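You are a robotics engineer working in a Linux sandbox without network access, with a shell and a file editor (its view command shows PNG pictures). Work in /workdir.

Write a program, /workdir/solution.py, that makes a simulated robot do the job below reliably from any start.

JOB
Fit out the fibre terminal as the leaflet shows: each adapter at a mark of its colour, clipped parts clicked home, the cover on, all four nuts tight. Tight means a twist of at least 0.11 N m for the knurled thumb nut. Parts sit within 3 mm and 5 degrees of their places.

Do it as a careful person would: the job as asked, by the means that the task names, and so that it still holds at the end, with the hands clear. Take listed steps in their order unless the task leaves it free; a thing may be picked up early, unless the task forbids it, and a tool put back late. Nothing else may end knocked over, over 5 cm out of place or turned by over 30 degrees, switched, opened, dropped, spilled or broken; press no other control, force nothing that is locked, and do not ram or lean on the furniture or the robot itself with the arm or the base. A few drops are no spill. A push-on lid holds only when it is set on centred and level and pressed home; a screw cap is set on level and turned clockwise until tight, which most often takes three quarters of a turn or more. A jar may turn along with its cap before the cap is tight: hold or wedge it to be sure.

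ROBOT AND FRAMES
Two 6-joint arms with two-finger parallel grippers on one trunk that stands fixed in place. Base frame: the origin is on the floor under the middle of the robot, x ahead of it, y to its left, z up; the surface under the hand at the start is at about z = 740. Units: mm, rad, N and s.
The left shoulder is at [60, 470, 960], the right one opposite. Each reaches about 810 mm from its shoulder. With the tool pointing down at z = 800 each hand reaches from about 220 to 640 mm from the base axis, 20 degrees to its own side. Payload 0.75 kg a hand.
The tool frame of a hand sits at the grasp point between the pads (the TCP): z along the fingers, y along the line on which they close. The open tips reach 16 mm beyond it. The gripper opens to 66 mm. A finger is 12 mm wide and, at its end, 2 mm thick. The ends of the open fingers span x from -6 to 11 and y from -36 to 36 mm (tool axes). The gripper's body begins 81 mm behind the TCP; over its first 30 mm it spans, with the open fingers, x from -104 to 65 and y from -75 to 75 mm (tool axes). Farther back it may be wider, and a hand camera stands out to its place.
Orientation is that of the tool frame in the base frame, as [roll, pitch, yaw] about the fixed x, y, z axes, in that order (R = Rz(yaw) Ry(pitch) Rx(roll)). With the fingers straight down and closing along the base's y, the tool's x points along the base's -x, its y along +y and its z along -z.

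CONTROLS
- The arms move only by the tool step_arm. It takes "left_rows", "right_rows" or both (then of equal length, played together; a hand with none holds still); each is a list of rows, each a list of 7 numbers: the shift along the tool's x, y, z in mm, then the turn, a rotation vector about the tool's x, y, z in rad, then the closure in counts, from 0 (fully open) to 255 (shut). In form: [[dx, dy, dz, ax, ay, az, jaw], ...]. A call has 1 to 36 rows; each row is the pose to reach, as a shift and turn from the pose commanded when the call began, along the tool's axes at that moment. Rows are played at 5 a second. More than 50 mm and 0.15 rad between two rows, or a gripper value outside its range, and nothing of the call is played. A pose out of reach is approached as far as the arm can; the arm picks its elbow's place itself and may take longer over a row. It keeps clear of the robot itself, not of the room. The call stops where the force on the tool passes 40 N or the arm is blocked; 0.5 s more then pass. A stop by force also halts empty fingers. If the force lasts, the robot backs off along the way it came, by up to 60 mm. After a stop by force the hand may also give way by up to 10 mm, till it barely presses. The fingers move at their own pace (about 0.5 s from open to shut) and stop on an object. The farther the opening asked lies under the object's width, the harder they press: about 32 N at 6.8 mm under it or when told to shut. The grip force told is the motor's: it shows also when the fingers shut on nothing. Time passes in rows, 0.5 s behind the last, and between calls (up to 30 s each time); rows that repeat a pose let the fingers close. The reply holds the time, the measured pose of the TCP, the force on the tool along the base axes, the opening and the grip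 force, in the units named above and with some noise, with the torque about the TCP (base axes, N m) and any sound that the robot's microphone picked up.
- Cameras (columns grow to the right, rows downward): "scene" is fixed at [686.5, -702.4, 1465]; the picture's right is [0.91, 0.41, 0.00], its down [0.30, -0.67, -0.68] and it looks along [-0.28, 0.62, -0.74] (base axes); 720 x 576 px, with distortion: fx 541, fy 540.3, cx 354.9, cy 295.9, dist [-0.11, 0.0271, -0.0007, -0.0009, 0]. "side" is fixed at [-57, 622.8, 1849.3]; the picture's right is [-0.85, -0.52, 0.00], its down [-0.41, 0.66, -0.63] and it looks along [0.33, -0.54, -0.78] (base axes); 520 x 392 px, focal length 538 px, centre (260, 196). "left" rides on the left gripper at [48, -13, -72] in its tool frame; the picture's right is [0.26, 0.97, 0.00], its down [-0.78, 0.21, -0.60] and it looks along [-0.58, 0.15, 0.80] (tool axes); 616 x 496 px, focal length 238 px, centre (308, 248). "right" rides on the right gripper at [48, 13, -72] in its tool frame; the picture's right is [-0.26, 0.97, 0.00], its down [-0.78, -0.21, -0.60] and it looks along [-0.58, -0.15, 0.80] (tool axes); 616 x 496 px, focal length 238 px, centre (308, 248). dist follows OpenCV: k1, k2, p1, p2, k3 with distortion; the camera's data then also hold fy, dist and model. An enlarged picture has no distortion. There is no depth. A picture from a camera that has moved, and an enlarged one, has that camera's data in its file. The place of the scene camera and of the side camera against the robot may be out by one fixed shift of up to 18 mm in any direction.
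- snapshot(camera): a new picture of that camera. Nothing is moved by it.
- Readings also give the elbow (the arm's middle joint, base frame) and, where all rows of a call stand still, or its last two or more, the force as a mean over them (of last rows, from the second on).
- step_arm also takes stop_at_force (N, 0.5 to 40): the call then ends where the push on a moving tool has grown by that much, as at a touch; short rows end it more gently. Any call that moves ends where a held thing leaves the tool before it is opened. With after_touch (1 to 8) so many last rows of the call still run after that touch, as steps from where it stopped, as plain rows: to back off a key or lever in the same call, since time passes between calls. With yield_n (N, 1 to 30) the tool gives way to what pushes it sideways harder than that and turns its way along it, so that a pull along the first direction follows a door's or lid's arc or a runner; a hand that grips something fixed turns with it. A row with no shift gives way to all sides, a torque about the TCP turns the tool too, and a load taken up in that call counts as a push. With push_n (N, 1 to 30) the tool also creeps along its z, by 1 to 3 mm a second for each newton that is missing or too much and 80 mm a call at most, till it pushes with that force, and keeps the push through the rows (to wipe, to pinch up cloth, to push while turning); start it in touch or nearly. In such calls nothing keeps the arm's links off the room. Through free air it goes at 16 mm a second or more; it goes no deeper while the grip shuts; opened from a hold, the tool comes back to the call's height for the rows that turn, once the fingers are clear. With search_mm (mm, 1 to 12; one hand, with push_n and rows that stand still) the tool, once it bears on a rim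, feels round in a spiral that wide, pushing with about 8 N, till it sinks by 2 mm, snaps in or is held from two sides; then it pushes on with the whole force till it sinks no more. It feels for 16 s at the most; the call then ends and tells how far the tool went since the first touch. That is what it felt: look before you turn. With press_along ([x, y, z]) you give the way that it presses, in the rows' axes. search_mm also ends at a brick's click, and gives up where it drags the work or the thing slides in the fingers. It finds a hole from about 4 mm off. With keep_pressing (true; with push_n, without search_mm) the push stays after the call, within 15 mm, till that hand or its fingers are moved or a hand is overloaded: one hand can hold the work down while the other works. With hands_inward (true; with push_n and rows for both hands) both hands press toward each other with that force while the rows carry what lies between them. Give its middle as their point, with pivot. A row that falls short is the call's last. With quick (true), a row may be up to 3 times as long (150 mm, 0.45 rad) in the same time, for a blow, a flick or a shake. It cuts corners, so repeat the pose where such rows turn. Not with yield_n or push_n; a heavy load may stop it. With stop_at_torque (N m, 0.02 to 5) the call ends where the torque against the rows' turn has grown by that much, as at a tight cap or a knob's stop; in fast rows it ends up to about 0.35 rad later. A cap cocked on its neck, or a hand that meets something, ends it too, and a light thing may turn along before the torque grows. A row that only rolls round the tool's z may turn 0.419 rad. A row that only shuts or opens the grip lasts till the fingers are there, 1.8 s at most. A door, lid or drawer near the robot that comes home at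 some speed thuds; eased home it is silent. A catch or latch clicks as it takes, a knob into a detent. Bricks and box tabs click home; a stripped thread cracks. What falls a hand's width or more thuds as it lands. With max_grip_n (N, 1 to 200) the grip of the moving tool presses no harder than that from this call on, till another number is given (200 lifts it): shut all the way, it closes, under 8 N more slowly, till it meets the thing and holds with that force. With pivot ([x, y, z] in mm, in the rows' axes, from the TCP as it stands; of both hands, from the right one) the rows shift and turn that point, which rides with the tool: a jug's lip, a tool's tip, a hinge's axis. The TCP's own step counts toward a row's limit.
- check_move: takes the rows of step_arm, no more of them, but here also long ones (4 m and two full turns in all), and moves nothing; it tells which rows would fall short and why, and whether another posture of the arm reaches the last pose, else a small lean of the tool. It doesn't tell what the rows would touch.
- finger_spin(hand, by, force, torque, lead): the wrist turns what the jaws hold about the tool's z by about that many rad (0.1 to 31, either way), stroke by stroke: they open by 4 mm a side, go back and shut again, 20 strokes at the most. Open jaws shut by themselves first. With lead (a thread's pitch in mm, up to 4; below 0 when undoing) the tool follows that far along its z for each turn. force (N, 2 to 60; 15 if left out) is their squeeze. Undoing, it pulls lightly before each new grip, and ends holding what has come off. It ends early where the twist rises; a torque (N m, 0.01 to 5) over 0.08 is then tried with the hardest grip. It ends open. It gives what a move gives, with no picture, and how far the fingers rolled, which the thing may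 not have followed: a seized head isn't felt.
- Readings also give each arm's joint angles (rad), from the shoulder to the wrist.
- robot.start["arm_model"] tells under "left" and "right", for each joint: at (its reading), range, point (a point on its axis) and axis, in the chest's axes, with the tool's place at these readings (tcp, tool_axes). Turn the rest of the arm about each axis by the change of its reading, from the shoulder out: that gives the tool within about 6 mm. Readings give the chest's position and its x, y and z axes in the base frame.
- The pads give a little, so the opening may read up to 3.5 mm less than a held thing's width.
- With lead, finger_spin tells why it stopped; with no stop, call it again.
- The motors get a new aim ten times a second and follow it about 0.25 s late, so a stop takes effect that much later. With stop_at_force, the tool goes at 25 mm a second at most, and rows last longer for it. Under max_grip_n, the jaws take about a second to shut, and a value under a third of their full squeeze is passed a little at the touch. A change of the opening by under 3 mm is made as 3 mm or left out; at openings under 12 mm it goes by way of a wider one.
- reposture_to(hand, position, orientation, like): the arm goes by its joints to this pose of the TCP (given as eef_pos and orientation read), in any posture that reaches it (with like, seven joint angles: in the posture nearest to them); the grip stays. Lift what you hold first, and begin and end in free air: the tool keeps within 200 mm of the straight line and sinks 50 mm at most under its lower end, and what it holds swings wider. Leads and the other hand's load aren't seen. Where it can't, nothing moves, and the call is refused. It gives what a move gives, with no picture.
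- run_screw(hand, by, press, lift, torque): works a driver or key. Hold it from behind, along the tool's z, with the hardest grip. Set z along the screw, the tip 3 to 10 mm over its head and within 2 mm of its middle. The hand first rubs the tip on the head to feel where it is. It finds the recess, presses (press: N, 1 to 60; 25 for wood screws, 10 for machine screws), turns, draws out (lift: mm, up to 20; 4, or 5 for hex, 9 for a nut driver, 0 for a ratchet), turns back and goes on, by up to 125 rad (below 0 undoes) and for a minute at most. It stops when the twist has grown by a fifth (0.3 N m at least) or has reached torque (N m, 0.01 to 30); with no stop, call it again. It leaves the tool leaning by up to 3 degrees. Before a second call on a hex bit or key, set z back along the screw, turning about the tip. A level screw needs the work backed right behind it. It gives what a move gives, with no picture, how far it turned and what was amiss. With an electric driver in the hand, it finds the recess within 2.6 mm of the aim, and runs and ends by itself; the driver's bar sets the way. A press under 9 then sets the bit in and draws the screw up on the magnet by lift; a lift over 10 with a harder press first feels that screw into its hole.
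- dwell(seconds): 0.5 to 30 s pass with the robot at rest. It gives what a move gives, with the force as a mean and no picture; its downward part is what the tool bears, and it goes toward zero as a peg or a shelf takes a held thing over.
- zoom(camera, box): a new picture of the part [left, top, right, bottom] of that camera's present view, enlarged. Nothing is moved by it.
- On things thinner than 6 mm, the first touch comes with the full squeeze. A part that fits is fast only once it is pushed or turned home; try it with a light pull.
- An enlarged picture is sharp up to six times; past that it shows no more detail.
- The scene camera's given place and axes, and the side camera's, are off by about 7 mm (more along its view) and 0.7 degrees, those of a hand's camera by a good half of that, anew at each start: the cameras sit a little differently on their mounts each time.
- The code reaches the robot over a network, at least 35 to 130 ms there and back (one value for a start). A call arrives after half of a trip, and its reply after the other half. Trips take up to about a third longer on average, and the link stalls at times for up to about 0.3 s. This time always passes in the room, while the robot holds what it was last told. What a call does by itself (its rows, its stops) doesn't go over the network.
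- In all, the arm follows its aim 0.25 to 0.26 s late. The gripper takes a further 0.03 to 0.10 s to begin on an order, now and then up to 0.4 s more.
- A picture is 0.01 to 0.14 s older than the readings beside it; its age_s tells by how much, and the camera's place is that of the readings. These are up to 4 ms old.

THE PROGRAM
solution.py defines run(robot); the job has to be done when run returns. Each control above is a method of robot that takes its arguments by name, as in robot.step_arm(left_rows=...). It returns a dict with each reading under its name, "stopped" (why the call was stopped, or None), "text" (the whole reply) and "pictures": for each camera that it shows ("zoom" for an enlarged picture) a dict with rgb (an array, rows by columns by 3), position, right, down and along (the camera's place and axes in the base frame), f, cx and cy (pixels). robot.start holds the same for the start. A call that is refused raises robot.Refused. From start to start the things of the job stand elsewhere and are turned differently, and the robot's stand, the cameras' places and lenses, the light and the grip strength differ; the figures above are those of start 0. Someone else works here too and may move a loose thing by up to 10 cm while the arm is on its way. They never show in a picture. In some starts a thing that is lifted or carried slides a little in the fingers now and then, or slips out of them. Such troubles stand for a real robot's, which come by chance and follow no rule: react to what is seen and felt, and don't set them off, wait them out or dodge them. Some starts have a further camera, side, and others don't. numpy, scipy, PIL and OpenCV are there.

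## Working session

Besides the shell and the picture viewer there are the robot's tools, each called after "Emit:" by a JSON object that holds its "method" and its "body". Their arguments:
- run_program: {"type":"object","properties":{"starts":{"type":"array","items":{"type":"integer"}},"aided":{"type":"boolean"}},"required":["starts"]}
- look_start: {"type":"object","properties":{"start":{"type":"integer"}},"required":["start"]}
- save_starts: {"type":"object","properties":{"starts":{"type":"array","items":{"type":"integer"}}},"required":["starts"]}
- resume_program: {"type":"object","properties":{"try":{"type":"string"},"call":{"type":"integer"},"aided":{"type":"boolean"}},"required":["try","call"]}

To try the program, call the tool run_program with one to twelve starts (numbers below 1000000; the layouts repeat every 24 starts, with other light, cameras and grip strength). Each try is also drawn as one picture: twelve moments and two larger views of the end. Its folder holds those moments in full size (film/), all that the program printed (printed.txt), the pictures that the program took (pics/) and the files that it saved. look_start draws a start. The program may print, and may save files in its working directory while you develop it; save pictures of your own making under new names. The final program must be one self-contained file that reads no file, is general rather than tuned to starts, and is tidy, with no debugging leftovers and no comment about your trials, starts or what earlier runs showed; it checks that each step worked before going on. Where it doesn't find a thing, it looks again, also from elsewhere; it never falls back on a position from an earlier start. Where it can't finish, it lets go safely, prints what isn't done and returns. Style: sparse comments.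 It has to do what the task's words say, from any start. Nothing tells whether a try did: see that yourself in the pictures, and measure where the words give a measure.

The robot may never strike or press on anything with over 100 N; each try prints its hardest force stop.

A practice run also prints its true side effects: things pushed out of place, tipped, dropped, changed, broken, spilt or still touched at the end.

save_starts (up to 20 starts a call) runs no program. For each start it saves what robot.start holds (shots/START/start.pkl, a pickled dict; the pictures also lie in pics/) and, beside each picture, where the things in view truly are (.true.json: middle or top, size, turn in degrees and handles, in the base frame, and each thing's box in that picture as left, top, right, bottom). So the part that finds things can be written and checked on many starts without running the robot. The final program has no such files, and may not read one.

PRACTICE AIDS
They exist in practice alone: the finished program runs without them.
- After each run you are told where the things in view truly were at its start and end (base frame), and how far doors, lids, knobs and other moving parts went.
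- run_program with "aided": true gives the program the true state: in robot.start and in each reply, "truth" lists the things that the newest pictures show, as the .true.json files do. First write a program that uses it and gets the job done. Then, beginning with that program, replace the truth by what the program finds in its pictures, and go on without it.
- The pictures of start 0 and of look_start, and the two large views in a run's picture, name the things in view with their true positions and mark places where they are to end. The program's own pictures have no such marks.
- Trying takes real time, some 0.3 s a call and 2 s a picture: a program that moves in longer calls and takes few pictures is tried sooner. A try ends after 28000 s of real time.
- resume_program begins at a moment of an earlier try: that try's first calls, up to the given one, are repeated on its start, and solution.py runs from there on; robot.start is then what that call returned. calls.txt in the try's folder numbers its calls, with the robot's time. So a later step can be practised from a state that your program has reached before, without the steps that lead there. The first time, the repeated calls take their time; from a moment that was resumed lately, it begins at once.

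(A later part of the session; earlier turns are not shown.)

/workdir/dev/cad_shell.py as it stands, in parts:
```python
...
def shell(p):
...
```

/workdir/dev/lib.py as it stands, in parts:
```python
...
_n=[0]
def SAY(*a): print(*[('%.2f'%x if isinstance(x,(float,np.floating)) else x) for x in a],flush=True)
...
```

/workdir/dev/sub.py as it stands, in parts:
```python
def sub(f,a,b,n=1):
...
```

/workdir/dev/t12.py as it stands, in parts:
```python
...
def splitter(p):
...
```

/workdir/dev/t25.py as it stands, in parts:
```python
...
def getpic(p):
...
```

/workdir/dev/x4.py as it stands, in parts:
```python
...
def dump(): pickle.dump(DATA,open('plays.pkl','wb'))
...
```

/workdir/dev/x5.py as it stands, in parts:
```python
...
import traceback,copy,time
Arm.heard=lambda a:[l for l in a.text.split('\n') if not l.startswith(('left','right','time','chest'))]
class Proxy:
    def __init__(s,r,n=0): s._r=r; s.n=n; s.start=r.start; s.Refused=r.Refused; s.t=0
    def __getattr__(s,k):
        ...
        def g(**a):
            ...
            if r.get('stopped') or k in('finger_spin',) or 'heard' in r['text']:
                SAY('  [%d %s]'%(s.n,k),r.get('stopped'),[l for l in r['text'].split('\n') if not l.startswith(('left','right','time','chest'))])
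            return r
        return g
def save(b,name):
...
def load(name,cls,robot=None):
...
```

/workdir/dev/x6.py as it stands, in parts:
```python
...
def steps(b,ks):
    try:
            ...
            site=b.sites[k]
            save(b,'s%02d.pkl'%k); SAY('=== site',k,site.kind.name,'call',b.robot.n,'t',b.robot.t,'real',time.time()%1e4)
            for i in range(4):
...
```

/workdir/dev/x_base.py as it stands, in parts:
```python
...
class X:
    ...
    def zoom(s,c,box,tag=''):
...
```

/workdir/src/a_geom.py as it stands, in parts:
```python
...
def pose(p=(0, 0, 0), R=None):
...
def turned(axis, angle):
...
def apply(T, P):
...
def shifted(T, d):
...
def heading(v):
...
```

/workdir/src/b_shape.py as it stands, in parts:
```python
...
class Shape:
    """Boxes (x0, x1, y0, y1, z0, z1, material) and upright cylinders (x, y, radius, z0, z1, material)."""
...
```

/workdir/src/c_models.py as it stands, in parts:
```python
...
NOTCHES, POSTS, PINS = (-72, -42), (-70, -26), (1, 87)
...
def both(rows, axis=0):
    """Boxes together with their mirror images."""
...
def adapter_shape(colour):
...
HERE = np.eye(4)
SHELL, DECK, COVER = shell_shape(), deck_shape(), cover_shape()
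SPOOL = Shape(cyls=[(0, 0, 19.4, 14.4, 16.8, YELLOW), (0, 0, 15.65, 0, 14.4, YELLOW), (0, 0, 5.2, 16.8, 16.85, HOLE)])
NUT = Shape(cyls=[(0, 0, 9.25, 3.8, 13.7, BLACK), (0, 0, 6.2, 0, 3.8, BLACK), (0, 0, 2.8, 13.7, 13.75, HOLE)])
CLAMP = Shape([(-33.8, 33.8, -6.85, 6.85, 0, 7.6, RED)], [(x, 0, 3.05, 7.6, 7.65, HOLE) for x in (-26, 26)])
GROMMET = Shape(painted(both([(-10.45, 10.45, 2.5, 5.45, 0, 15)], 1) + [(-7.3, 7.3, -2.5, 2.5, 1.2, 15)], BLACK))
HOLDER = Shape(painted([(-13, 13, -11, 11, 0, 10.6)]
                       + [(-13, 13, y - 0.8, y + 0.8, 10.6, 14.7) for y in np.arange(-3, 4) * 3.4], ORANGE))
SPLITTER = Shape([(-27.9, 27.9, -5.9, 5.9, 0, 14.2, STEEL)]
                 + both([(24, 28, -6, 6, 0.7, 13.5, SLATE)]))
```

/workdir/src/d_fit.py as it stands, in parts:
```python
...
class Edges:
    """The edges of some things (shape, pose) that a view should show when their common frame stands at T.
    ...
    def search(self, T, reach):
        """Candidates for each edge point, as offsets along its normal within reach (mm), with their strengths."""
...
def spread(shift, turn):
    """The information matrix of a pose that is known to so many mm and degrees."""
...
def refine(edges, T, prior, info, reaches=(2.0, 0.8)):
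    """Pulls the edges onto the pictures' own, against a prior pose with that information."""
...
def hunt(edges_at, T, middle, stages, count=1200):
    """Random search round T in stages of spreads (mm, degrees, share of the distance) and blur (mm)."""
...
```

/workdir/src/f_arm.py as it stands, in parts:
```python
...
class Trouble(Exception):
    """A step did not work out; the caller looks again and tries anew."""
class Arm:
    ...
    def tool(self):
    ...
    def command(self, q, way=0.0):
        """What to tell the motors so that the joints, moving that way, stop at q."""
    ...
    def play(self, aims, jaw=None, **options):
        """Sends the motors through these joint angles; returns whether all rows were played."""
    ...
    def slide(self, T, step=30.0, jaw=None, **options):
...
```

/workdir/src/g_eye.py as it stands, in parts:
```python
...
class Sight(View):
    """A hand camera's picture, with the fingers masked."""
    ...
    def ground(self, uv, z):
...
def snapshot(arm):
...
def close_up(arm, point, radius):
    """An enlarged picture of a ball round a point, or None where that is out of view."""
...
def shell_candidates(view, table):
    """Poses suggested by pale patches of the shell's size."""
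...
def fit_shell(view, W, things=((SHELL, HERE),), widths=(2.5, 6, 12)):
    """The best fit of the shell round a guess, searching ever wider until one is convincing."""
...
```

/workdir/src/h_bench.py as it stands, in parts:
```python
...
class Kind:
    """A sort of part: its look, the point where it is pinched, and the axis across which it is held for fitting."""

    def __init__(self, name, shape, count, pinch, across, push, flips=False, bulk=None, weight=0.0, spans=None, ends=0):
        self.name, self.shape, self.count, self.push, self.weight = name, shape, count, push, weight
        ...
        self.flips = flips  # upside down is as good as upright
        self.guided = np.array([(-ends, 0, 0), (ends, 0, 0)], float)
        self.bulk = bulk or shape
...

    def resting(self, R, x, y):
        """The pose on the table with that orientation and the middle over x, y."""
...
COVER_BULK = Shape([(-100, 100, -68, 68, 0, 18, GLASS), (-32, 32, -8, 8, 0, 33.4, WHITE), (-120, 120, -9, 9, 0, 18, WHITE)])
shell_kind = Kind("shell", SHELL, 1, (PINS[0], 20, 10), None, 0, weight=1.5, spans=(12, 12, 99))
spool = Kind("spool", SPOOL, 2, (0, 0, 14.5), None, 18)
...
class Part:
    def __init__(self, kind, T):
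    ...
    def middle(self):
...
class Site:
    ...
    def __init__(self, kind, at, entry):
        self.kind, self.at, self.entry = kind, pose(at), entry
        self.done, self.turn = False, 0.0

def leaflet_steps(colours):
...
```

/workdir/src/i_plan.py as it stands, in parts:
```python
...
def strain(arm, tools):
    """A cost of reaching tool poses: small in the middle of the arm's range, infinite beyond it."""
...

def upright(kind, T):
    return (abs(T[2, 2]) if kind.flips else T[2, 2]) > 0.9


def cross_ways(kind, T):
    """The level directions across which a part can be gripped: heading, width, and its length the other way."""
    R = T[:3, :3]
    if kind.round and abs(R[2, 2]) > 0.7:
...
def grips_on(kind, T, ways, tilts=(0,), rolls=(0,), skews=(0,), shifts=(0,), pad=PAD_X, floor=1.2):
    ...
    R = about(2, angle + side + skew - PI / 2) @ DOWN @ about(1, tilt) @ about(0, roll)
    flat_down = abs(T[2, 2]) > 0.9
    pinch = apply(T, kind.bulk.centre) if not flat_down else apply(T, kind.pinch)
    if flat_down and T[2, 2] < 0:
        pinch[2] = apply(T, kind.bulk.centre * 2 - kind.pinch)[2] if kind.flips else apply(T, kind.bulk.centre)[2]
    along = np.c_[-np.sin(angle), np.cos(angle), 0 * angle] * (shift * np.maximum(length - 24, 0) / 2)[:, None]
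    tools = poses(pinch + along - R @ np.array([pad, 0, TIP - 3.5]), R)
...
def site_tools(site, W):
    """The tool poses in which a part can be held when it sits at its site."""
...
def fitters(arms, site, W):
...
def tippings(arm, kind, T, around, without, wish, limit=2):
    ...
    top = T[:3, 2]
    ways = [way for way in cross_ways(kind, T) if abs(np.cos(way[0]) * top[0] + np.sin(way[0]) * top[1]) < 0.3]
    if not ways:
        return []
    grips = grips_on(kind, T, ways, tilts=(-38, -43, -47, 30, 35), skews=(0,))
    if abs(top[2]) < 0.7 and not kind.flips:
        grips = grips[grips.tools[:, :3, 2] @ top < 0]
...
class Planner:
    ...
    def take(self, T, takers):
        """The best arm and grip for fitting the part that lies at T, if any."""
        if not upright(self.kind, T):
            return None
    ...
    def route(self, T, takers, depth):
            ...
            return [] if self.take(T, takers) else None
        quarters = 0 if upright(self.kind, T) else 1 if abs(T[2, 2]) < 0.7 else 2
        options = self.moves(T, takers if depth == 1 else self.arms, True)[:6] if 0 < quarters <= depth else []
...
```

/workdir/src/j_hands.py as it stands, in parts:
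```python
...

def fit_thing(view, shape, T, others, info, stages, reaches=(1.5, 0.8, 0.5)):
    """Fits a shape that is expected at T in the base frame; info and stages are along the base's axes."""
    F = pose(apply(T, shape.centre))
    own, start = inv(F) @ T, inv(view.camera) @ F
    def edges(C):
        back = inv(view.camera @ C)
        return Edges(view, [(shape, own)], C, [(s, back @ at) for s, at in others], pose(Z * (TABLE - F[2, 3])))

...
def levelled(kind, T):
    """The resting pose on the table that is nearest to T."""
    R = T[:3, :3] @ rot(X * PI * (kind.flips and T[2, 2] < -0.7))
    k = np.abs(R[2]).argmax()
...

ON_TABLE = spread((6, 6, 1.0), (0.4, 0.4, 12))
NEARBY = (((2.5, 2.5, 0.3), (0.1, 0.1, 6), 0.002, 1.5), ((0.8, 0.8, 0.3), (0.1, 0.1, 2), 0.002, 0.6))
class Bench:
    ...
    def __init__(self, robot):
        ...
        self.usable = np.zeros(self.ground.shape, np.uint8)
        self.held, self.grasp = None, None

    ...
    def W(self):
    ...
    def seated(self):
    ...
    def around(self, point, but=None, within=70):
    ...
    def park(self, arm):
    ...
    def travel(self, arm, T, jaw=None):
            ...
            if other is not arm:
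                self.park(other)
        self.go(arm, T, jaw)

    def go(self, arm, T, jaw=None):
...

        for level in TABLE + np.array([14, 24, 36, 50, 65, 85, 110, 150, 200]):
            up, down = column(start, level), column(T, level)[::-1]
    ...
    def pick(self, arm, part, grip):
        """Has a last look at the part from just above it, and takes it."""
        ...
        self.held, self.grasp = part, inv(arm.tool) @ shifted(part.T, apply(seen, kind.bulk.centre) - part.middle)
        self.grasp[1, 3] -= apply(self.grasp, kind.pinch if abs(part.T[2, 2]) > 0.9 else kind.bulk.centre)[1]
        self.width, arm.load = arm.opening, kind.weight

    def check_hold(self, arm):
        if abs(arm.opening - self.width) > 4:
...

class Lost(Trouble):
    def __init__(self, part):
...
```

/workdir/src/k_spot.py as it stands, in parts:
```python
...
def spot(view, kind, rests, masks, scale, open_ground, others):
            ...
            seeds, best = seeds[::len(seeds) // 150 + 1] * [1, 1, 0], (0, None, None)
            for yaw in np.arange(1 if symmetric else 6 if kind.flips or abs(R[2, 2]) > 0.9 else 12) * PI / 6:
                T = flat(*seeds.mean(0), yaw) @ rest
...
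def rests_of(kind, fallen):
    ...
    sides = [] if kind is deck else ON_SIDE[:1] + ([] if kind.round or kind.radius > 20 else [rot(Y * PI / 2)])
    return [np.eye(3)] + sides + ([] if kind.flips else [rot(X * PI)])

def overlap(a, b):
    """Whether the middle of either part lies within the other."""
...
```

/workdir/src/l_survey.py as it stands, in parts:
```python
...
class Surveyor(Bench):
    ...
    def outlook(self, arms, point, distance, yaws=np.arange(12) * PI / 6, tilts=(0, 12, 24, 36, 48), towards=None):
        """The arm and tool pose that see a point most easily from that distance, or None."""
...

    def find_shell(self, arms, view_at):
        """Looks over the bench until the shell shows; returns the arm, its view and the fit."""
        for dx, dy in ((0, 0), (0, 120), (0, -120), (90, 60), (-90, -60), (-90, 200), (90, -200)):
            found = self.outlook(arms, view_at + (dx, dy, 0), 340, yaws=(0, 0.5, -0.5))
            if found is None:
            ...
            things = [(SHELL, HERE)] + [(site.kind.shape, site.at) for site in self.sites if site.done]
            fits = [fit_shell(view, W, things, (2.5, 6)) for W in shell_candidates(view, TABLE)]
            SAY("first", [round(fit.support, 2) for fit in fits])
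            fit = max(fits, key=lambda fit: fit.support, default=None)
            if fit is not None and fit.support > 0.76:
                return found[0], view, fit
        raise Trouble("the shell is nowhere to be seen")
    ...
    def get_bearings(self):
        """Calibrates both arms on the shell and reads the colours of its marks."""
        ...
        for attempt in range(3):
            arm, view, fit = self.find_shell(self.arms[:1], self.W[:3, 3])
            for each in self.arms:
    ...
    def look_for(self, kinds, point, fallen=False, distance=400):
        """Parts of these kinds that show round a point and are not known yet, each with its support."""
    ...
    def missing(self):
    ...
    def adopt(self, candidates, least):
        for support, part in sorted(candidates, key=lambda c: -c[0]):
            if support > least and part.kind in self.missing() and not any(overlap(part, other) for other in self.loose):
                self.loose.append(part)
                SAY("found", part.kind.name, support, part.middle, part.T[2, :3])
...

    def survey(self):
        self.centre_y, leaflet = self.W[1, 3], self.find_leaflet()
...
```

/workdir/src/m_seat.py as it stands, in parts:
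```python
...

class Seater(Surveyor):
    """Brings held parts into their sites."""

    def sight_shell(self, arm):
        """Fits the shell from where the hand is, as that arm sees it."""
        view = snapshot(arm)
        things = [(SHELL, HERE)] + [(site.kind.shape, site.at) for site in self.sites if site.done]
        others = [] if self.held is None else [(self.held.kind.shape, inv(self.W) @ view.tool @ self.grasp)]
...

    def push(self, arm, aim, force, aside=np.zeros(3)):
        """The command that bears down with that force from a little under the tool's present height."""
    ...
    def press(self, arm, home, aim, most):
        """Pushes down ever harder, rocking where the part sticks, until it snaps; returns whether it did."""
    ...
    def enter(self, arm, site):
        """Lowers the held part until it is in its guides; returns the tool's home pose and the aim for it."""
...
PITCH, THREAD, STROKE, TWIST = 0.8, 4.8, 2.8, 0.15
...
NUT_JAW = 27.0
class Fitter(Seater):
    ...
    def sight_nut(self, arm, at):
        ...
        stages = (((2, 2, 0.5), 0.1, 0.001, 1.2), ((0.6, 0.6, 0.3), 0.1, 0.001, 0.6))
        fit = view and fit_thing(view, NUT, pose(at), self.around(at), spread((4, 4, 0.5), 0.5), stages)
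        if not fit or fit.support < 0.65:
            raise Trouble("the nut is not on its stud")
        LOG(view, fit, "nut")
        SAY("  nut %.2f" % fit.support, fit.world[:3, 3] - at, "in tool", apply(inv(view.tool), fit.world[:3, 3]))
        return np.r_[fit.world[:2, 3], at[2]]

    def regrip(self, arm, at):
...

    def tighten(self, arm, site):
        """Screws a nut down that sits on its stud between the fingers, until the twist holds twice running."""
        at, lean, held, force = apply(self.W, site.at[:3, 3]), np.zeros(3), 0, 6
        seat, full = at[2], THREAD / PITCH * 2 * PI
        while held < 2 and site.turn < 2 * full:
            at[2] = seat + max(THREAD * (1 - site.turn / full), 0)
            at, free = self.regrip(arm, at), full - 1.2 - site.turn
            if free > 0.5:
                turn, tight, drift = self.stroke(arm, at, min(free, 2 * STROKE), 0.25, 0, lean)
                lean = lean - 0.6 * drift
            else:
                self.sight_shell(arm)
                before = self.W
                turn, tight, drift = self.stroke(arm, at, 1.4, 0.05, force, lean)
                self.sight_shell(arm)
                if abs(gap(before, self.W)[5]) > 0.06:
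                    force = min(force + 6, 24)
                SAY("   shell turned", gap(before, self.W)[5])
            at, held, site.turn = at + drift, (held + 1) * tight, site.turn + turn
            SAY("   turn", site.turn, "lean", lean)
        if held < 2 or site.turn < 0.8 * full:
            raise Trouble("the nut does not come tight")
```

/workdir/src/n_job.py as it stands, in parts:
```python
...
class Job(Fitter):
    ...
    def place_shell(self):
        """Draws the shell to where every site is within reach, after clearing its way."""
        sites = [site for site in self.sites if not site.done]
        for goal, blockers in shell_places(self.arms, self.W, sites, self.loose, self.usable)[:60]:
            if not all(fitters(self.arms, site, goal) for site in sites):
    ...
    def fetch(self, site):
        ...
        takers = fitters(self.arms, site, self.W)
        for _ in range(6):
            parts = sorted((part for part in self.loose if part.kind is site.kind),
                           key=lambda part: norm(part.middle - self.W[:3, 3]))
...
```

View /tmp/m.png

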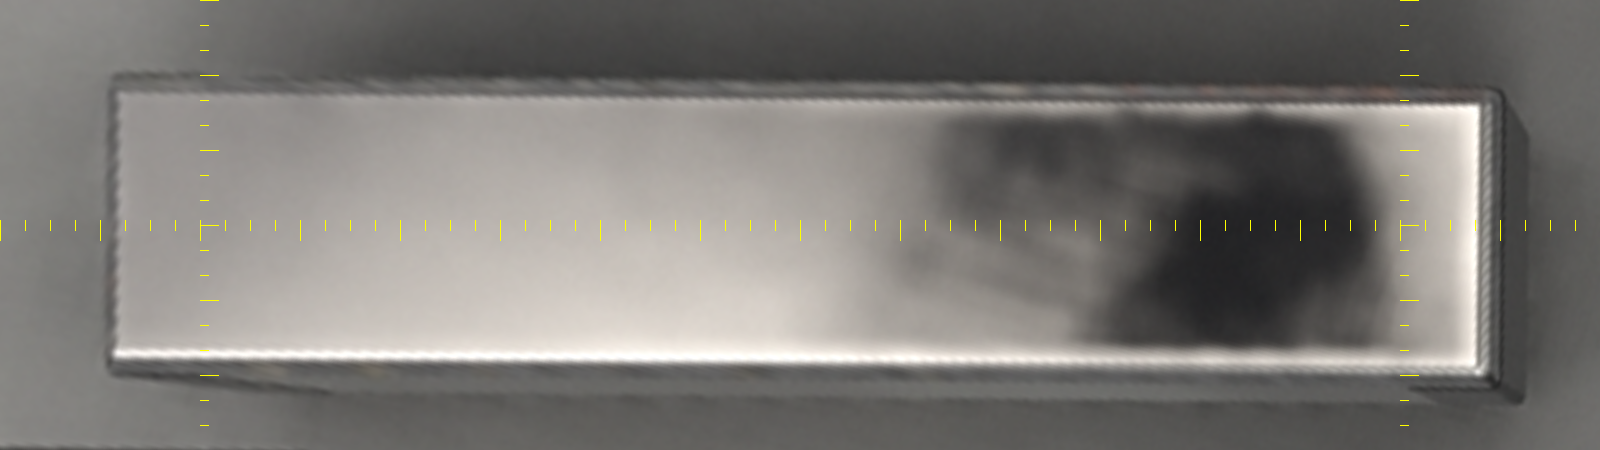

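```bash
cd /workdir/dev && cat > t28.py <<'E'
from t25 import *
import glob
b=load('/workdir/runs/021_start3/s02.pkl',X); arm=b.arms[0]
def sight(run,f,op):
    arm.opening=op; return Sight(arm,getpic('/workdir/runs/%s/pics/%s_zoom.png'%(run,f)))
sp=[p for p in b.loose if p.kind is splitter][0]
print(sorted(os.path.basename(f) for f in glob.glob('/workdir/runs/029_start3/pics/*zoom.png'))[:6])
names=sorted(os.path.basename(f)[:3] for f in glob.glob('/workdir/runs/029_start3/pics/*zoom.png'))
models=[SPLITTER]+[Shape([(-a,a,-c,c,z0,z1,STEEL)]+both([(24,28,-6,6,b0,b1,SLATE)])) for a,c,z0,z1,b0,b1 in ((27.3,5.35,0,14.4,1.3,13.4),(27.3,5.35,0.3,14.4,1.0,13.6),(27.35,5.4,0,14.4,1.3,13.0))]
for sh in models:
    out=[]
    for v in (sight('022_start3','202',65),sight('029_start3',names[1],65)):
        f=max((fit_thing(v,sh,splitter.resting(rot(Z*a)@sp.T[:3,:3],*sp.middle[:2]),[],ON_TABLE,NEARBY) for a in (0,PI)),key=lambda f:f.support); out.append((round(f.support,2),apply(f.world,(0,0,7.2))))
    for v in (sight('022_start3','218',21),sight('029_start3',names[2],28)):
        c=v.ground(np.array([310,235.]),TABLE+14)
        f=fit_thing(v,sh,splitter.resting(rot(Z*(heading(v.tool[:,0]))),*c[:2]),[],ON_TABLE,NEARBY); out.append((round(f.support,2),f.world[:3,3]))
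    print(*out)
E
python3 t28.py
```

```text
['199_zoom.png', '203_zoom.png', '219_zoom.png', '226_zoom.png', '247_zoom.png', '251_zoom.png']
(0.96, array([326.23, -13.14, 746.67])) (0.95, array([326.44, -12.79, 746.51])) (0.86, array([308.42, -15.58, 738.17])) (0.82, array([308.59, -16.14, 738.16]))
(0.9, array([326.23, -12.99, 746.71])) (0.83, array([326.39, -12.92, 745.99])) (0.8, array([308.07, -15.52, 739.79])) (0.84, array([308.01, -16.  , 740.03]))
(0.89, array([326.2 , -13.13, 746.32])) (0.89, array([326.4 , -12.81, 746.19])) (0.87, array([307.91, -15.33, 739.73])) (0.86, array([307.96, -15.9 , 739.95]))
(0.9, array([326.23, -13.  , 746.75])) (0.79, array([326.39, -12.93, 745.9 ])) (0.85, array([307.86, -15.28, 739.78])) (0.85, array([307.99, -15.91, 739.91]))
```

```bash
cd /workdir/dev && python3 - <<'E'
from sub import sub
sub('c_models.py','''Shape([(-27.9, 27.9, -5.9, 5.9, 0, 14.2, STEEL)]
                 + both([(24, 28, -6, 6, 0.7, 13.5, SLATE)]))''','''Shape([(-27.3, 27.3, -5.35, 5.35, 0.3, 14.4, STEEL)] + both([(24, 28, -6, 6, 1, 13.6, SLATE)]))''')
# kinds
s=open('/workdir/src/h_bench.py').read()
a=s.index('    def __init__(self, name, shape'); b=s.index('        self.guided')
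s=s[:a]+'''    def __init__(self, name, shape, count, pinch, across, clicks=True, alike=False, bulk=None, weight=0.0, spans=None, ends=0):
        self.name, self.shape, self.count, self.clicks, self.weight = name, shape, count, clicks, weight
        self.pinch, self.across, self.round = np.array(pinch, float), across, across is None
        self.alike = alike  # looks much the same upside down
'''+s[b:]
a=s.index('shell_kind = '); b=s.index('LOOSE = ')
s=s[:a]+'''shell_kind = Kind("shell", SHELL, 1, (PINS[0], 20, 10), None, weight=1.5, spans=(12, 12, 99))
spool = Kind("spool", SPOOL, 2, (0, 0, 14.5), None)
splitter = Kind("splitter", SPLITTER, 1, (0, 0, 10.5), 1, alike=True, ends=28)
blue_adapter, green_adapter = (Kind(name + " adapter", adapter_shape(colour), 3, (0, 0, 5.3), 1, alike=True)
                               for name, colour in (("blue", BLUE), ("green", GREEN)))
grommet = Kind("grommet", GROMMET, 2, (0, 0, 8), 1, alike=True)
clamp = Kind("clamp", CLAMP, 1, (0, 0, 5), 1, clicks=False, alike=True, ends=26)
nut = Kind("nut", NUT, 4, (0, 0, 11), None, clicks=False)
deck = Kind("deck", DECK, 1, (0, 0, 5.5), 1, clicks=False, ends=43)
holder = Kind("holder", HOLDER, 2, (0, 0, 12), 1)
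cover = Kind("cover", COVER, 1, (0, 0, 25), 1, clicks=False, bulk=COVER_BULK, weight=1.0, spans=(99, 16, 99), ends=111)
'''+s[b:]
s=s.replace("self.done, self.turn = False, 0.0","self.filled, self.done, self.turn = False, False, 0.0")
open('/workdir/src/h_bench.py','w').write(s)
sub('i_plan.py','''def upright(kind, T):
    return (abs(T[2, 2]) if kind.flips else T[2, 2]) > 0.9


''','')
sub('i_plan.py','''    flat_down = abs(T[2, 2]) > 0.9
    pinch = apply(T, kind.bulk.centre) if not flat_down else apply(T, kind.pinch)
    if flat_down and T[2, 2] < 0:
        pinch[2] = apply(T, kind.bulk.centre * 2 - kind.pinch)[2] if kind.flips else apply(T, kind.bulk.centre)[2]
''','''    pinch = apply(T, kind.pinch if T[2, 2] > 0.9 else kind.bulk.centre)
''')
sub('i_plan.py',"if abs(top[2]) < 0.7 and not kind.flips:","if abs(top[2]) < 0.7:")
sub('i_plan.py','''way[0]) * top[1]) < 0.3]
''','''way[0]) * top[1]) < 0.3 and way[2] < 30]
    if abs(top[2]) > 0.7 and not kind.round:
        ways = ways[:1] if len(ways) < 2 else [max(ways, key=lambda way: abs(np.cos(way[0] - heading(T[:3, 0]))))]
''')
sub('i_plan.py',"if not upright(self.kind, T):","if T[2, 2] < 0.9:")
sub('i_plan.py',"0 if upright(self.kind, T) else","0 if T[2, 2] > 0.9 else")
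sub('k_spot.py',"6 if kind.flips or abs(R[2, 2]) > 0.9 else 12","6 if kind.alike or abs(R[2, 2]) > 0.9 else 12")
sub('k_spot.py',"([] if kind.flips else","([] if kind.alike else")
sub('j_hands.py',"R = T[:3, :3] @ rot(X * PI * (kind.flips and T[2, 2] < -0.7))","R = T[:3, :3]")
sub('j_hands.py','''def fit_thing(view, shape, T, others, info, stages, reaches=(1.5, 0.8, 0.5)):
    """Fits a shape that is expected at T in the base frame; info and stages are along the base's axes."""
    F = pose(apply(T, shape.centre))''','''def fit_thing(view, shape, T, others, info, stages, reaches=(1.5, 0.8, 0.5), axes=None):
    """Fits a shape that is expected at T in the base frame; info and stages are along the base's axes or the given ones."""
    F = pose(apply(T, shape.centre), axes)''')
sub('j_hands.py',"for s, at in others], pose(Z * (TABLE - F[2, 3])))","for s, at in others], inv(F) @ pose(Z * TABLE), F[2, :3])")
sub('j_hands.py',"ON_TABLE = spread((6, 6, 1.0)","ON_TABLE = spread((6, 6, 0.7)")
sub('j_hands.py',"for site in self.sites if site.done]","for site in self.sites if site.filled]")
sub('j_hands.py',"[14, 24, 36, 50","[22, 36, 50")
sub('j_hands.py',"self.held, self.grasp = None, None","self.held, self.grasp, self.hand, self.mirages = None, None, self.arms[0], []")
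sub('j_hands.py','''                self.park(other)
''','''                self.park(other)
        self.hand = arm
''')
sub('j_hands.py',"if abs(part.T[2, 2]) > 0.9 else kind.bulk.centre","if part.T[2, 2] > 0.9 else kind.bulk.centre")
sub('j_hands.py',"self.width, arm.load = arm.opening, kind.weight","self.width, self.taken_at, arm.load = arm.opening, arm.tool, kind.weight")
s=open('/workdir/src/j_hands.py').read()
a=s.index('    def check_hold'); b=s.index('class Lost')
s=s[:a]+'''    def dropped(self, arm):
        return abs(arm.opening - self.width) > 4 or "left the tool" in arm.stop

    def check_hold(self, arm):
        if self.dropped(arm):
            raise Trouble("the " + self.held.kind.name + " slipped out of the fingers")

    def let_go(self, arm, rise=30):
        arm.load = 0.0
        arm.play([arm.command(arm.q)] * 3, jaw=min(self.width + 7.5, OPEN))
        self.held = None
        arm.slide(shifted(arm.tool, Z * rise), 10, rest=False)

    def set_down(self, arm, tool, T):
        self.travel(arm, shifted(tool, Z * 6))
        arm.slide(tool, 3)
        self.check_hold(arm)
        self.held.T = T
        self.let_go(arm)

    def carry(self, part, move):
        self.pick(move.arm, part, move.grip)
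        self.set_down(move.arm, move.release, levelled(part.kind, move.T))


'''+s[b:]
open('/workdir/src/j_hands.py','w').write(s)
# survey
sub('l_survey.py','''            if support > least and part.kind in self.missing() and not any(overlap(part, other) for other in self.loose):
''','''            doubts = sum(other.kind is part.kind and overlap(part, other) for other in self.mirages)
            if (support > least + 0.07 * doubts and part.kind in self.missing()
                    and not any(overlap(part, other) for other in self.loose)):
''')
sub('l_survey.py','''    def survey(self):''','''    def search(self, near):
        """Looks for the missing parts, first round a point and then all over the bench."""
        near, candidates = np.r_[near[:2], TABLE], []
        ring = [near + 90 * rot(Z * a)[0] for a in np.arange(4) * PI / 2]
        tiles = sorted(self.tiles(0) + self.tiles(-0.6), key=lambda point: norm(point - near))
        for k, point in enumerate([near] + ring + tiles):
            if self.missing():
                candidates += self.look_for(self.missing(), point, True, 300 if k < 5 else 370)
                self.adopt(candidates, 0.78 if k < 4 else 0.7)
        self.adopt(candidates, 0.62)

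    def survey(self):''')
sub('l_survey.py','''            fits = [fit_shell(view, W, things, (2.5, 6)) for W in shell_candidates(view, TABLE)]''','''            fits = [fit_shell(view, W, things, (2.5, 6)) for W in shell_candidates(view, TABLE) + guesses]''')
sub('l_survey.py','def find_shell(self, arms, view_at):','def find_shell(self, arms, guesses=(), least=0.76):')
sub('l_survey.py',"self.outlook(arms, view_at + (dx, dy, 0)","self.outlook(arms, self.W[:3, 3] + (dx, dy, 0)")
sub('l_survey.py',"+ guesses]","+ list(guesses)]")
sub('l_survey.py',"fit.support > 0.76:\n                return found[0]","fit.support > least:\n                return found[0]")
sub('l_survey.py',"self.find_shell(self.arms[:1], self.W[:3, 3])","self.find_shell(self.arms[:1])")

s=open('/workdir/src/m_seat.py').read()
a=s.index('    def sight_shell'); b=s.index('    def push(')
s=s[:a]+'''    def veiled(self):
        """How much of the shell's usual support is left under the cover."""
        covers = [self.held] + self.seated()
        return 0.78 if any(part and part.kind is cover for part in covers) else 1.0

    def sight_shell(self, arm):
        """Fits the shell from where the hand is, as that arm sees it."""
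        view = snapshot(arm)
        things = [(SHELL, HERE)] + [(site.kind.shape, site.at) for site in self.sites if site.done]
        others = [] if self.held is None else [(self.held.kind.shape, inv(self.W) @ view.tool @ self.grasp)]
        edges = lambda T: Edges(view, things, T, others, floor=HERE)
        start, fits = inv(view.camera) @ self.W, []
        for stages in ([(1.5, 0.6, 0.005, 1.2)], [((9, 9, 1), (0.2, 0.2, 4), 0.003, 2.2), (2, 0.8, 0.005, 1.2)]):
            T = hunt(edges, start, SHELL.centre, stages, 500 if len(stages) == 1 else 3000)
            fits.append(refine([edges(T)], T, start, spread((20, 20, 2), (0.5, 0.5, 8)), (2, 1, 0.6)))
            if fits[-1].support > 0.74 * self.veiled():
                break
        fit = max(fits, key=lambda fit: fit.support)
        LOG(view, fit, "shell")
        SAY("  shell %.2f" % fit.support, fit.count, gap(self.W, view.camera @ fit.T) * [1, 1, 1, 57, 57, 57])
        if fit.support < 0.62 * self.veiled():
            raise Lost(self.shell)
        self.shell.T = view.camera @ fit.T

    def sight_held(self, arm):
        """Fits the part in the fingers, first where it was and then as if it had slid between the pads."""
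        kind = self.held.kind
        view = close_up(arm, apply(arm.tool @ self.grasp, kind.shape.centre), kind.radius + 6)
        T = view.tool @ self.grasp
        near, far = (fit_thing(view, kind.shape, T, self.around(T[:3, 3]), info, stages, axes=view.tool[:3, :3])
                     for info, stages in (STILL_HELD, SLID))
        fit = far if far.support > near.support + 0.07 else near
        LOG(view, fit, "held " + kind.name)
        SAY("  held %.2f %.2f" % (near.support, far.support), gap(T, near.world) * [1, 1, 1, 57, 57, 57], gap(T, far.world) * [1, 1, 1, 57, 57, 57])
        self.grasp = inv(view.tool) @ fit.world
        if fit.support < 0.6 or (fit.world[2, 2] < np.cos(rad(12)) and view.tool[2, 2] < -0.99):
            raise Trouble("the " + kind.name + " has shifted in the fingers")

    def home_tool(self, arm, site):
        """The tool pose at which the held part sits in its site, with the camera over the shell if that is easy."""
        options = site_tools(site, self.W)
        inward = options[:, :3, 0] @ (self.W[:3, 3] - apply(self.W, site.at[:3, 3]))
        best = options[(strain(arm, options) - inward / 400).argmin()]
        R = (inv(self.W @ site.at) @ best @ self.grasp)[:3, :3]
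        yaw = heading(R[:, 0]) if site.kind.round else round(heading(R[:, 0]) / PI) * PI
        return self.W @ site.at @ turned(Z, yaw) @ inv(self.grasp)

    def shows_seated(self, arm, site):
        self.sight_shell(arm)
        T = self.W @ site.at
        view = close_up(arm, apply(T, site.kind.shape.centre), site.kind.radius + 6)
        others = [(shape, at) for shape, at in self.around(T[:3, 3]) if norm(at - T) > 0.1]
        fit = fit_thing(view, site.kind.shape, T, others, spread((0.7, 0.7, 1), 0.7), ((0.5, 0.5, 0.003, 0.7),))
        LOG(view, fit, "seat " + site.kind.name)
        SAY("  seat %.2f" % fit.support, gap(T, fit.world) * [1, 1, 1, 57, 57, 57])
        return fit.support > 0.65 and norm(gap(T, fit.world)[:3]) < 3

'''+s[b:]
s=s.replace('''class Seater(Surveyor):''','''STILL_HELD = spread((1, 0.7, 0.3), (0.5, 0.7, 1.0)), (((0.7, 0.5, 0.2), 0.5, 0.001, 0.6),)
SLID = spread((4, 0.7, 4), (0.7, 9, 1.2)), (((2.5, 0.5, 2.5), (0.5, 6, 0.7), 0.001, 1.5), (0.6, (0.3, 2, 0.4), 0.003, 0.6))


class Seater(Surveyor):''')
a=s.index('    def tighten(')
s=s[:a]+'''    def tighten(self, arm, site):
        """Screws down the nut that sits on its stud, until the twist holds twice running."""
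        at, lean, held = apply(self.W, site.at[:3, 3]), np.zeros(3), 0
        seat, full = at[2], THREAD / PITCH * 2 * PI
        if norm(apply(arm.tool, NUT_GRIP) - at) > 12:
            self.travel(arm, arm.chain.fk(self.round_nut(arm, at + Z * 22, 0)), jaw=NUT_JAW)
            self.sight_shell(arm)
            at = apply(self.W, site.at[:3, 3])
        while held < 2 and site.turn < full + 9:
            at[2] = seat + max(THREAD * (1 - site.turn / full), 0)
            at, free = self.regrip(arm, at), full - 1.2 - site.turn
            if free > 0.5:
                turn, tight, drift = self.stroke(arm, at, min(free, 2 * STROKE), 0.25, 0, lean)
                lean = lean - 0.6 * drift
            else:
                turn, tight, drift = self.stroke(arm, at, 1.4, 0.05, 8, lean)
                DEV(self.sight_shell, arm)
            at, held, site.turn = at + drift, (held + 1) * tight, site.turn + turn
            self.shell.T = shifted(self.W, (at - apply(self.W, site.at[:3, 3])) * [1, 1, 0])
            SAY("   turn", site.turn, "lean", lean)
        arm.slide(shifted(arm.tool, Z * 30), 10)
        if held < 2 or not self.shows_seated(arm, site):
            raise Trouble("the nut does not come tight")
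'''
s=s.replace('''        if not fit or fit.support < 0.65:
            raise Trouble("the nut is not on its stud")
        LOG(view, fit, "nut")
''','''        LOG(view, fit, "nut")
        if not fit or fit.support < 0.65:
            raise Trouble("the nut is not on its stud")
''')
s=s.replace("NUT, pose(at), self.around(at),","NUT, pose(at), [(SHELL, self.W)],")
open('/workdir/src/m_seat.py','w').write(s)

s=open('/workdir/src/n_job.py').read()
s=s.replace('''        sites = [site for site in self.sites if not site.done]
''','''        sites = [site for site in self.sites if not site.done]
''')
s+='''
    def insert(self, site):
        """Brings a part into its site and lets go of it there."""
        kind, arm = site.kind, self.fetch(site)
        part, snaps = self.held, arm.snaps
        for attempt in range(3):
            home, aim = self.enter(arm, site)
            if kind is nut:
                site.turn = self.stroke(arm, apply(arm.tool, self.grasp[:3, 3]), STROKE - arm.q[5], 0.25, 2, 0 * Z)[0]
                self.held, site.filled = None, True
                return self.loose.remove(part)
            if arm.snaps == snaps:
                self.press(arm, home, aim, 24 if kind.clicks else 8)
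            self.check_hold(arm)
            if arm.snaps > snaps or (not kind.clicks and arm.tool[2, 3] < home[2, 3] + 3):
                self.let_go(arm)
                self.loose.remove(part)
                site.filled, site.done = True, kind.clicks
                return
            down = arm.tool[2, 3] < home[2, 3] + 0.5
            arm.slide(shifted(home, Z * (site.entry + 10)), 4)
            if kind.alike and kind.clicks and (down or attempt):
                part.T = kind.resting(part.T[:3, :3] @ rot(X * PI), *part.middle[:2])
                raise Trouble("the " + kind.name + " does not click, so it is upside down")
        raise Trouble("the " + kind.name + " does not go home")

    def install(self, site):
        if not fitters(self.arms, site, self.W):
            self.place_shell()
        if not site.filled:
            self.insert(site)
        if site.kind is nut:
            self.tighten(self.hand if self.hand in fitters(self.arms, site, self.W) else fitters(self.arms, site, self.W)[0], site)
        elif not site.done:
            site.done = True
            try:
                site.done = self.shows_seated(self.hand, site)
            except Trouble:
                site.done = False
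                raise
            if not site.done:
                raise Trouble("the " + site.kind.name + " does not sit in its place")
        site.done = True

    def recover(self, trouble):
        """Frees the hand and brings what is known of the bench up to date."""
        arm, lost = self.hand, getattr(trouble, "part", None)
        if self.held is not None and self.dropped(arm):
            lost, self.held, arm.load = self.held, None, 0.0
            lost.T = levelled(lost.kind, arm.tool @ self.grasp)
        elif self.held is self.shell:
            self.shell.T = levelled(shell_kind, arm.tool @ self.grasp)
            self.let_go(arm)
            lost = self.shell
        elif self.held is not None:
            self.set_down(arm, shifted(self.taken_at, Z * 0.7), self.held.T)
        if lost is self.shell:
            _, view, fit = self.find_shell(self.arms, [self.W], 0.72 * self.veiled())
            self.shell.T = view.camera @ fit.T
        elif lost in self.loose:
            self.loose.remove(lost)
            self.mirages.append(lost)
            self.search(lost.middle)

    def persist(self, step, *arguments, tries=10):
        """Runs a step, and after each trouble puts things in order and runs it again."""
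        trouble = None
        for _ in range(tries):
            try:
                if trouble is not None:
                    self.recover(trouble)
                return step(*arguments)
            except (Trouble, self.robot.Refused) as error:
                trouble = error
                print("Trying again:", trouble)
                SAY("  at call", self.robot.n)
        raise Trouble(str(trouble))

    def prepare(self):
        self.sites = leaflet_steps(self.get_bearings())
        self.survey()

    def work(self):
        self.persist(self.prepare, tries=2)
        self.persist(self.place_shell)
        for site in self.sites:
            MARK_STEP(self, site)
            self.persist(self.install, site)

    def finish(self):
        """Puts back whatever is still held and takes both hands away."""
        if self.held is not None:
            self.persist(self.recover, None, tries=2)
        for arm in self.arms:
            self.persist(self.park, arm, tries=2)


def run(robot):
    job = Job(robot)
    for stage in (job.work, job.finish):
        try:
            stage()
        except Trouble as trouble:
            print("Stopped:", trouble)
    left = [site.kind.name for site in job.sites if not site.done]
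    print("Not done: " + (", ".join(left) or "any step") if left or not job.sites else "The terminal is fitted out.")
'''
s=s.replace('''        for _ in range(6):
            parts = sorted(''','''        if not any(part.kind is site.kind for part in self.loose):
            self.search(self.W[:3, 3])
        for _ in range(6):
            parts = sorted(''')
open('/workdir/src/n_job.py','w').write(s)
E
cat >> lib.py <<'E'
def DEV(f,*a):
    try: f(*a)
    except Trouble as e: SAY('  dev trouble',e)
def MARK_STEP(b,site): pass
_LOG=LOG
def LOG(view,fit,tag):
    if not fit: return
    _LOG(view,fit,tag)
    try:
        d=dict(tag=tag,n=_n[0],f=view.f,c=view.c,tool=view.tool,camera=view.camera,opening=view.opening,world=view.camera@fit.T if not hasattr(fit,'world') else fit.world,support=fit.support,png=cv2.imencode('.jpg',view.rgb,[1,96])[1],blind=np.packbits(view.blind))
        pickle.dump(d,open('dbg/%03d.pkl'%_n[0],'wb'))
    except Exception as e: print('LOG',e)
E
cat > x8.py <<'E'
from x5 import *
import lib
from truth import truth
def mark(b,site):
    k=b.sites.index(site); save(b,'s%02d.pkl'%k); SAY('=== site',k,site.kind.name,'call',b.robot.n,'t',b.robot.t,'real',time.time()-T0)
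lib.MARK_STEP=mark
T0=time.time()
def full(robot):
    try: lib.run(Proxy(robot))
    except Exception: traceback.print_exc(file=sys.stdout)
    SAY('END real',time.time()-T0); print('\n'*1500)
def resume(robot,name,ks=None,prep=None):
    try:
        b=load(name,Job,robot)
        if prep: prep(b)
        for k,site in enumerate(b.sites):
            if not site.done and (ks is None or k in ks): mark(b,site); b.persist(b.install,site)
        b.finish()
    except Exception: traceback.print_exc(file=sys.stdout)
    SAY('END real',time.time()-T0); print('\n'*1500)
E
python3 - <<'E'
import sys; sys.path.insert(0,'/workdir/dev')
from sub import sub
sub('/workdir/dev/x5.py',"Arm.heard=lambda a:[l for l in a.text.split('\\n') if not l.startswith(('left','right','time','chest'))]","Arm.heard=lambda a:[l for l in a.text.split('\\n') if not l.startswith(('left','right','time','chest','stops so'))]")
sub('/workdir/dev/x5.py',"SAY('  [%d %s]'%(s.n,k),r.get('stopped'),[l for l in r['text'].split('\\n') if not l.startswith(('left','right','time','chest'))])","SAY('  [%d %s]'%(s.n,k),[l for l in r['text'].split('\\n') if not l.startswith(('left','right','time','chest','stops so'))])")
E
cat > ../solution.py <<'E'
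import sys; sys.path.insert(0,'/workdir/dev')
from x8 import full as run
E
python3 -c "import x8"; python3 -m pyflakes --version 2>&1 | head -1; grep -n "flips\|\.push\b" ../src/*.py
```

```text
python3.13: No module named pyflakes
../src/m_seat.py:81:                arm.play([self.push(arm, aim, force)] * 2)
../src/m_seat.py:89:                arm.play([self.push(arm, aim, force, way) for way in ways[::-1] for _ in range(3)])
../src/m_seat.py:109:                arm.play([self.push(arm, aim, 2)] * 2)
```

Emit:
{"method": "run_program", "body": {"starts": [3,1,4]}}

```text
start 3: the program ran to its end; ended at 1210 s after 609 calls; force stops 0; side effects: none; picture: runs/030_start3/film.png
truly, at the start (base frame, mm): terminal shell middle [461.0, -176.0, 764.0], turned -91.0 degrees; cable clamp middle [581.0, 45.0, 744.0], turned 78.0 degrees; splice deck middle [483.0, 61.0, 745.0], turned 96.0 degrees; clear terminal cover middle [486.0, -431.0, 757.0], turned 173.0 degrees; blue adapter middle [410.0, -3.0, 745.0], turned -74.0 degrees; blue adapter middle [294.0, -266.0, 745.0], turned 46.0 degrees; green adapter middle [295.0, -133.0, 745.0], turned -126.0 degrees; green adapter middle [313.0, -457.0, 745.0], turned -3.0 degrees; blue adapter middle [278.0, -199.0, 745.0], turned -1.0 degrees; green adapter middle [344.0, -241.0, 745.0], turned 29.0 degrees; cable grommet middle [591.0, -125.0, 746.0], turned 147.0 degrees; cable grommet middle [324.0, -354.0, 746.0], turned 104.0 degrees; fibre spool middle [305.0, 98.0, 748.0], turned 164.0 degrees; fibre spool middle [385.0, 131.0, 748.0], turned 42.0 degrees; splitter module middle [326.0, -12.0, 746.0], turned -2.0 degrees; knurled thumb nut middle [620.0, -187.0, 747.0], turned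 167.0 degrees
truly, at the end (base frame, mm): terminal shell middle [445.0, -211.0, 764.0], turned -96.0 degrees; cable clamp middle [488.0, -159.0, 756.0], turned 84.0 degrees; splice deck middle [483.0, 61.0, 745.0], turned 96.0 degrees; clear terminal cover middle [486.0, -431.0, 757.0], turned 173.0 degrees; blue adapter middle [377.0, -248.0, 757.0], turned -96.0 degrees; blue adapter middle [389.0, -133.0, 757.0], turned 84.0 degrees; green adapter middle [380.0, -219.0, 757.0], turned 84.0 degrees; green adapter middle [374.0, -277.0, 757.0], turned -96.0 degrees; blue adapter middle [386.0, -162.0, 757.0], turned 84.0 degrees; green adapter middle [383.0, -190.0, 757.0], turned 84.0 degrees; cable grommet middle [518.0, -146.0, 754.0], turned 83.0 degrees; cable grommet middle [515.0, -176.0, 754.0], turned 83.0 degrees; fibre spool middle [442.0, -141.0, 753.0], turned -157.0 degrees; fibre spool middle [437.0, -184.0, 753.0], turned -179.0 degrees; splitter module middle [411.0, -254.0, 752.0], turned -96.0 degrees; knurled thumb nut middle [620.0, -187.0, 747.0], turned 167.0 degrees
 [ 5.6  -4.62 -0.72] in tool [ 6.08  3.93 24.09]
stroke 1.39 False [-3.46  5.   -0.  ] F [0.4 2.2 2. ] T [ 0.09 -0.08  0.25] 16.80 []
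  shell 0.68 936 [ 5.82  4.09  0.14  0.05  0.   -0.82]
   turn 44.97 lean [0. 0. 0.]
Trying again: the nut is not on its stud
  at call 578
  nut 0.85 [ 4.37 -5.38 -0.5 ] in tool [ 3.8   4.13 24.51]
stroke 1.39 False [-3.52  6.14 -0.  ] F [5.2 6.5 4.2] T [-0.11 -0.04  0.28] 16.80 []
  shell 0.68 918 [ 6.18  3.49 -0.18 -0.04  0.01 -0.71]
   turn 46.36 lean [0. 0. 0.]
Trying again: the nut is not on its stud
  at call 589
Trying again: the nut is not on its stud
  at call 592
Trying again: the nut is not on its stud
  at call 595
Trying again: the nut is not on its stud
  at call 598
Trying again: the nut is not on its stud
  at call 601
Trying again: the nut is not on its stud
  at call 604
Trying again: the nut is not on its stud
  at call 607
Stopped: the nut is not on its stud
Not done: nut, nut, deck, holder, holder, cover, nut, nut
END real 1159.58

start 1: the program ran to its end; ended at 867 s after 399 calls; force stops 0; side effects: tb shell on the floor; tb spool0 on the floor; tb spool1 on the floor; tb lid on the floor; picture: runs/030_start1/film.png
truly, at the start (base frame, mm): terminal shell middle [454.0, -150.0, 764.0], turned 94.0 degrees; cable clamp middle [309.0, 105.0, 744.0], turned 60.0 degrees; splice deck middle [564.0, 55.0, 745.0], turned 160.0 degrees; clear terminal cover middle [539.0, -389.0, 757.0], turned 5.0 degrees; blue adapter middle [264.0, 40.0, 745.0], turned 53.0 degrees; blue adapter middle [347.0, -191.0, 745.0], turned -90.0 degrees; green adapter middle [276.0, -9.0, 745.0], turned -152.0 degrees; green adapter middle [373.0, -315.0, 745.0], turned -9.0 degrees; blue adapter middle [280.0, -286.0, 745.0], turned -109.0 degrees; green adapter middle [283.0, -146.0, 745.0], turned -61.0 degrees; cable grommet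 middle [282.0, -225.0, 746.0], turned 59.0 degrees; cable grommet middle [326.0, -387.0, 746.0], turned 173.0 degrees; fibre spool middle [399.0, 158.0, 748.0], turned 141.0 degrees; fibre spool middle [336.0, 1.0, 748.0], turned -58.0 degrees; splitter module middle [323.0, 228.0, 746.0], turned -12.0 degrees; knurled thumb nut middle [656.0, -61.0, 747.0], turned 129.0 degrees
truly, at the end (base frame, mm): terminal shell middle [372.0, -915.0, 24.0], turned 156.0 degrees; cable clamp middle [309.0, 105.0, 744.0], turned 60.0 degrees; splice deck middle [564.0, 55.0, 745.0], turned 160.0 degrees; clear terminal cover middle [484.0, -493.0, 17.0], turned 6.0 degrees; blue adapter middle [264.0, 40.0, 745.0], turned 53.0 degrees; blue adapter middle [347.0, -191.0, 745.0], turned -90.0 degrees; green adapter middle [276.0, -9.0, 745.0], turned -152.0 degrees; green adapter middle [373.0, -315.0, 745.0], turned -9.0 degrees; blue adapter middle [280.0, -286.0, 745.0], turned -109.0 degrees; green adapter middle [283.0, -146.0, 745.0], turned -61.0 degrees; cable grommet middle [282.0, -225.0, 746.0], turned 59.0 degrees; cable grommet middle [326.0, -387.0, 746.0], turned 173.0 degrees; fibre spool middle [400.0, -917.0, 13.0], turned 27.0 degrees; fibre spool middle [440.0, -934.0, 13.0], turned -173.0 degrees; splitter module middle [332.0, -62.0, 747.0], turned -37.0 degrees; knurled thumb nut middle [656.0, -61.0, 747.0], turned 129.0 degrees
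4.39 36.51  0.82 -0.06 -0.12 -5.48]
Trying again: the shell is not where it should be
  at call 351
first [0.06]
first [0.06]
first [0.08]
first [0.05]
first [0.08]
first [0.08]
first [0.36]
Trying again: the shell is nowhere to be seen
  at call 370
   dry [ 0.99  0.93 -0.06 -0.12  0.11 -0.03]
   dry [ 0.53 -0.57  1.2   0.18  0.02 -0.18]
  down [-0.15  0.21 -1.15]
  down [-0.15  0.21 -1.15]
pick splitter right miss [0.24 0.07 1.15] z 1.01 change [-0.06  0.31  0.  ]
  opening 10.90 12.00
  shell 0.19 695 [25.08 35.15  1.06  0.09 -0.08 -3.91]
Trying again: the shell is not where it should be
  at call 379
first [0.06]
first [0.06]
first [0.06]
first [0.06]
first [0.09]
first [0.1]
first [0.17]
Trying again: the shell is nowhere to be seen
  at call 398
Stopped: the shell is nowhere to be seen
Not done: splitter, blue adapter, blue adapter, green adapter, green adapter, blue adapter, green adapter, grommet, grommet, clamp, nut, nut, deck, holder, holder, cover, nut, nut
END real 814.96

start 4: the program ran to its end; ended at 1429 s after 710 calls; force stops 1, the hardest at 40 N; side effects: none; picture: runs/030_start4/film.png
truly, at the start (base frame, mm): terminal shell middle [460.0, -70.0, 764.0], turned -90.0 degrees; cable clamp middle [259.0, 94.0, 744.0], turned 86.0 degrees; splice deck middle [428.0, 172.0, 745.0], turned 83.0 degrees; clear terminal cover middle [485.0, -301.0, 757.0], turned -1.0 degrees; blue adapter middle [344.0, 32.0, 745.0], turned 163.0 degrees; blue adapter middle [313.0, -90.0, 745.0], turned 169.0 degrees; green adapter middle [369.0, 89.0, 745.0], turned 91.0 degrees; green adapter middle [275.0, -252.0, 745.0], turned 1.0 degrees; blue adapter middle [320.0, -146.0, 745.0], turned -167.0 degrees; green adapter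 middle [353.0, -23.0, 745.0], turned 152.0 degrees; cable grommet middle [296.0, -302.0, 746.0], turned 121.0 degrees; cable grommet middle [558.0, -400.0, 746.0], turned 8.0 degrees; fibre spool middle [583.0, 87.0, 748.0], turned -169.0 degrees; fibre spool middle [297.0, 256.0, 748.0], turned -32.0 degrees; splitter module middle [483.0, 284.0, 746.0], turned 136.0 degrees; knurled thumb nut middle [569.0, -19.0, 747.0], turned 58.0 degrees
truly, at the end (base frame, mm): terminal shell middle [392.0, -111.0, 764.0], turned -34.0 degrees; cable clamp middle [365.0, -48.0, 756.0], turned 146.0 degrees; splice deck middle [428.0, 172.0, 745.0], turned 83.0 degrees; clear terminal cover middle [485.0, -301.0, 757.0], turned -1.0 degrees; blue adapter middle [320.0, -139.0, 757.0], turned 146.0 degrees; blue adapter middle [392.0, -188.0, 757.0], turned 145.0 degrees; green adapter middle [416.0, -204.0, 757.0], turned -34.0 degrees; green adapter middle [368.0, -172.0, 757.0], turned -34.0 degrees; blue adapter middle [296.0, -123.0, 757.0], turned -34.0 degrees; green adapter middle [344.0, -156.0, 757.0], turned 146.0 degrees; cable grommet middle [370.0, -16.0, 754.0], turned 144.0 degrees; cable grommet middle [394.0, -33.0, 754.0], turned 145.0 degrees; fibre spool middle [328.0, -80.0, 753.0], turned -165.0 degrees; fibre spool middle [365.0, -105.0, 753.0], turned 42.0 degrees; splitter module middle [414.0, -161.0, 752.0], turned 146.0 degrees; knurled thumb nut middle [569.0, -19.0, 747.0], turned 58.0 degrees
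False [-3.91 -2.23 -0.  ] F [ 0.1 -1.1  6.3] T [-0.06 -0.09  0.14] 16.60 []
  shell 0.77 726 [1.24 1.81 0.06 0.05 0.02 0.13]
   turn 40.64 lean [-1.58 -3.44  0.  ]
Trying again: the nut is not on its stud
  at call 676
  nut 0.83 [3.11 2.44 0.07] in tool [ 1.25 -4.17 23.03]
stroke 1.39 False [ 6.93  4.37 -0.  ] F [ 4.1 -1.6  3. ] T [-0.02  0.12  0.24] 16.10 []
  shell 0.80 666 [-0.78  2.8   0.05 -0.19  0.03 -0.37]
   turn 42.03 lean [0. 0. 0.]
Trying again: the nut is not on its stud
  at call 687
Trying again: the nut is not on its stud
  at call 690
Trying again: the nut is not on its stud
  at call 693
Trying again: the nut is not on its stud
  at call 696
Trying again: the nut is not on its stud
  at call 699
Trying again: the nut is not on its stud
  at call 702
Trying again: the nut is not on its stud
  at call 705
Trying again: the nut is not on its stud
  at call 708
Stopped: the nut is not on its stud
Not done: nut, nut, deck, holder, holder, cover, nut, nut
END real 1274.24
```

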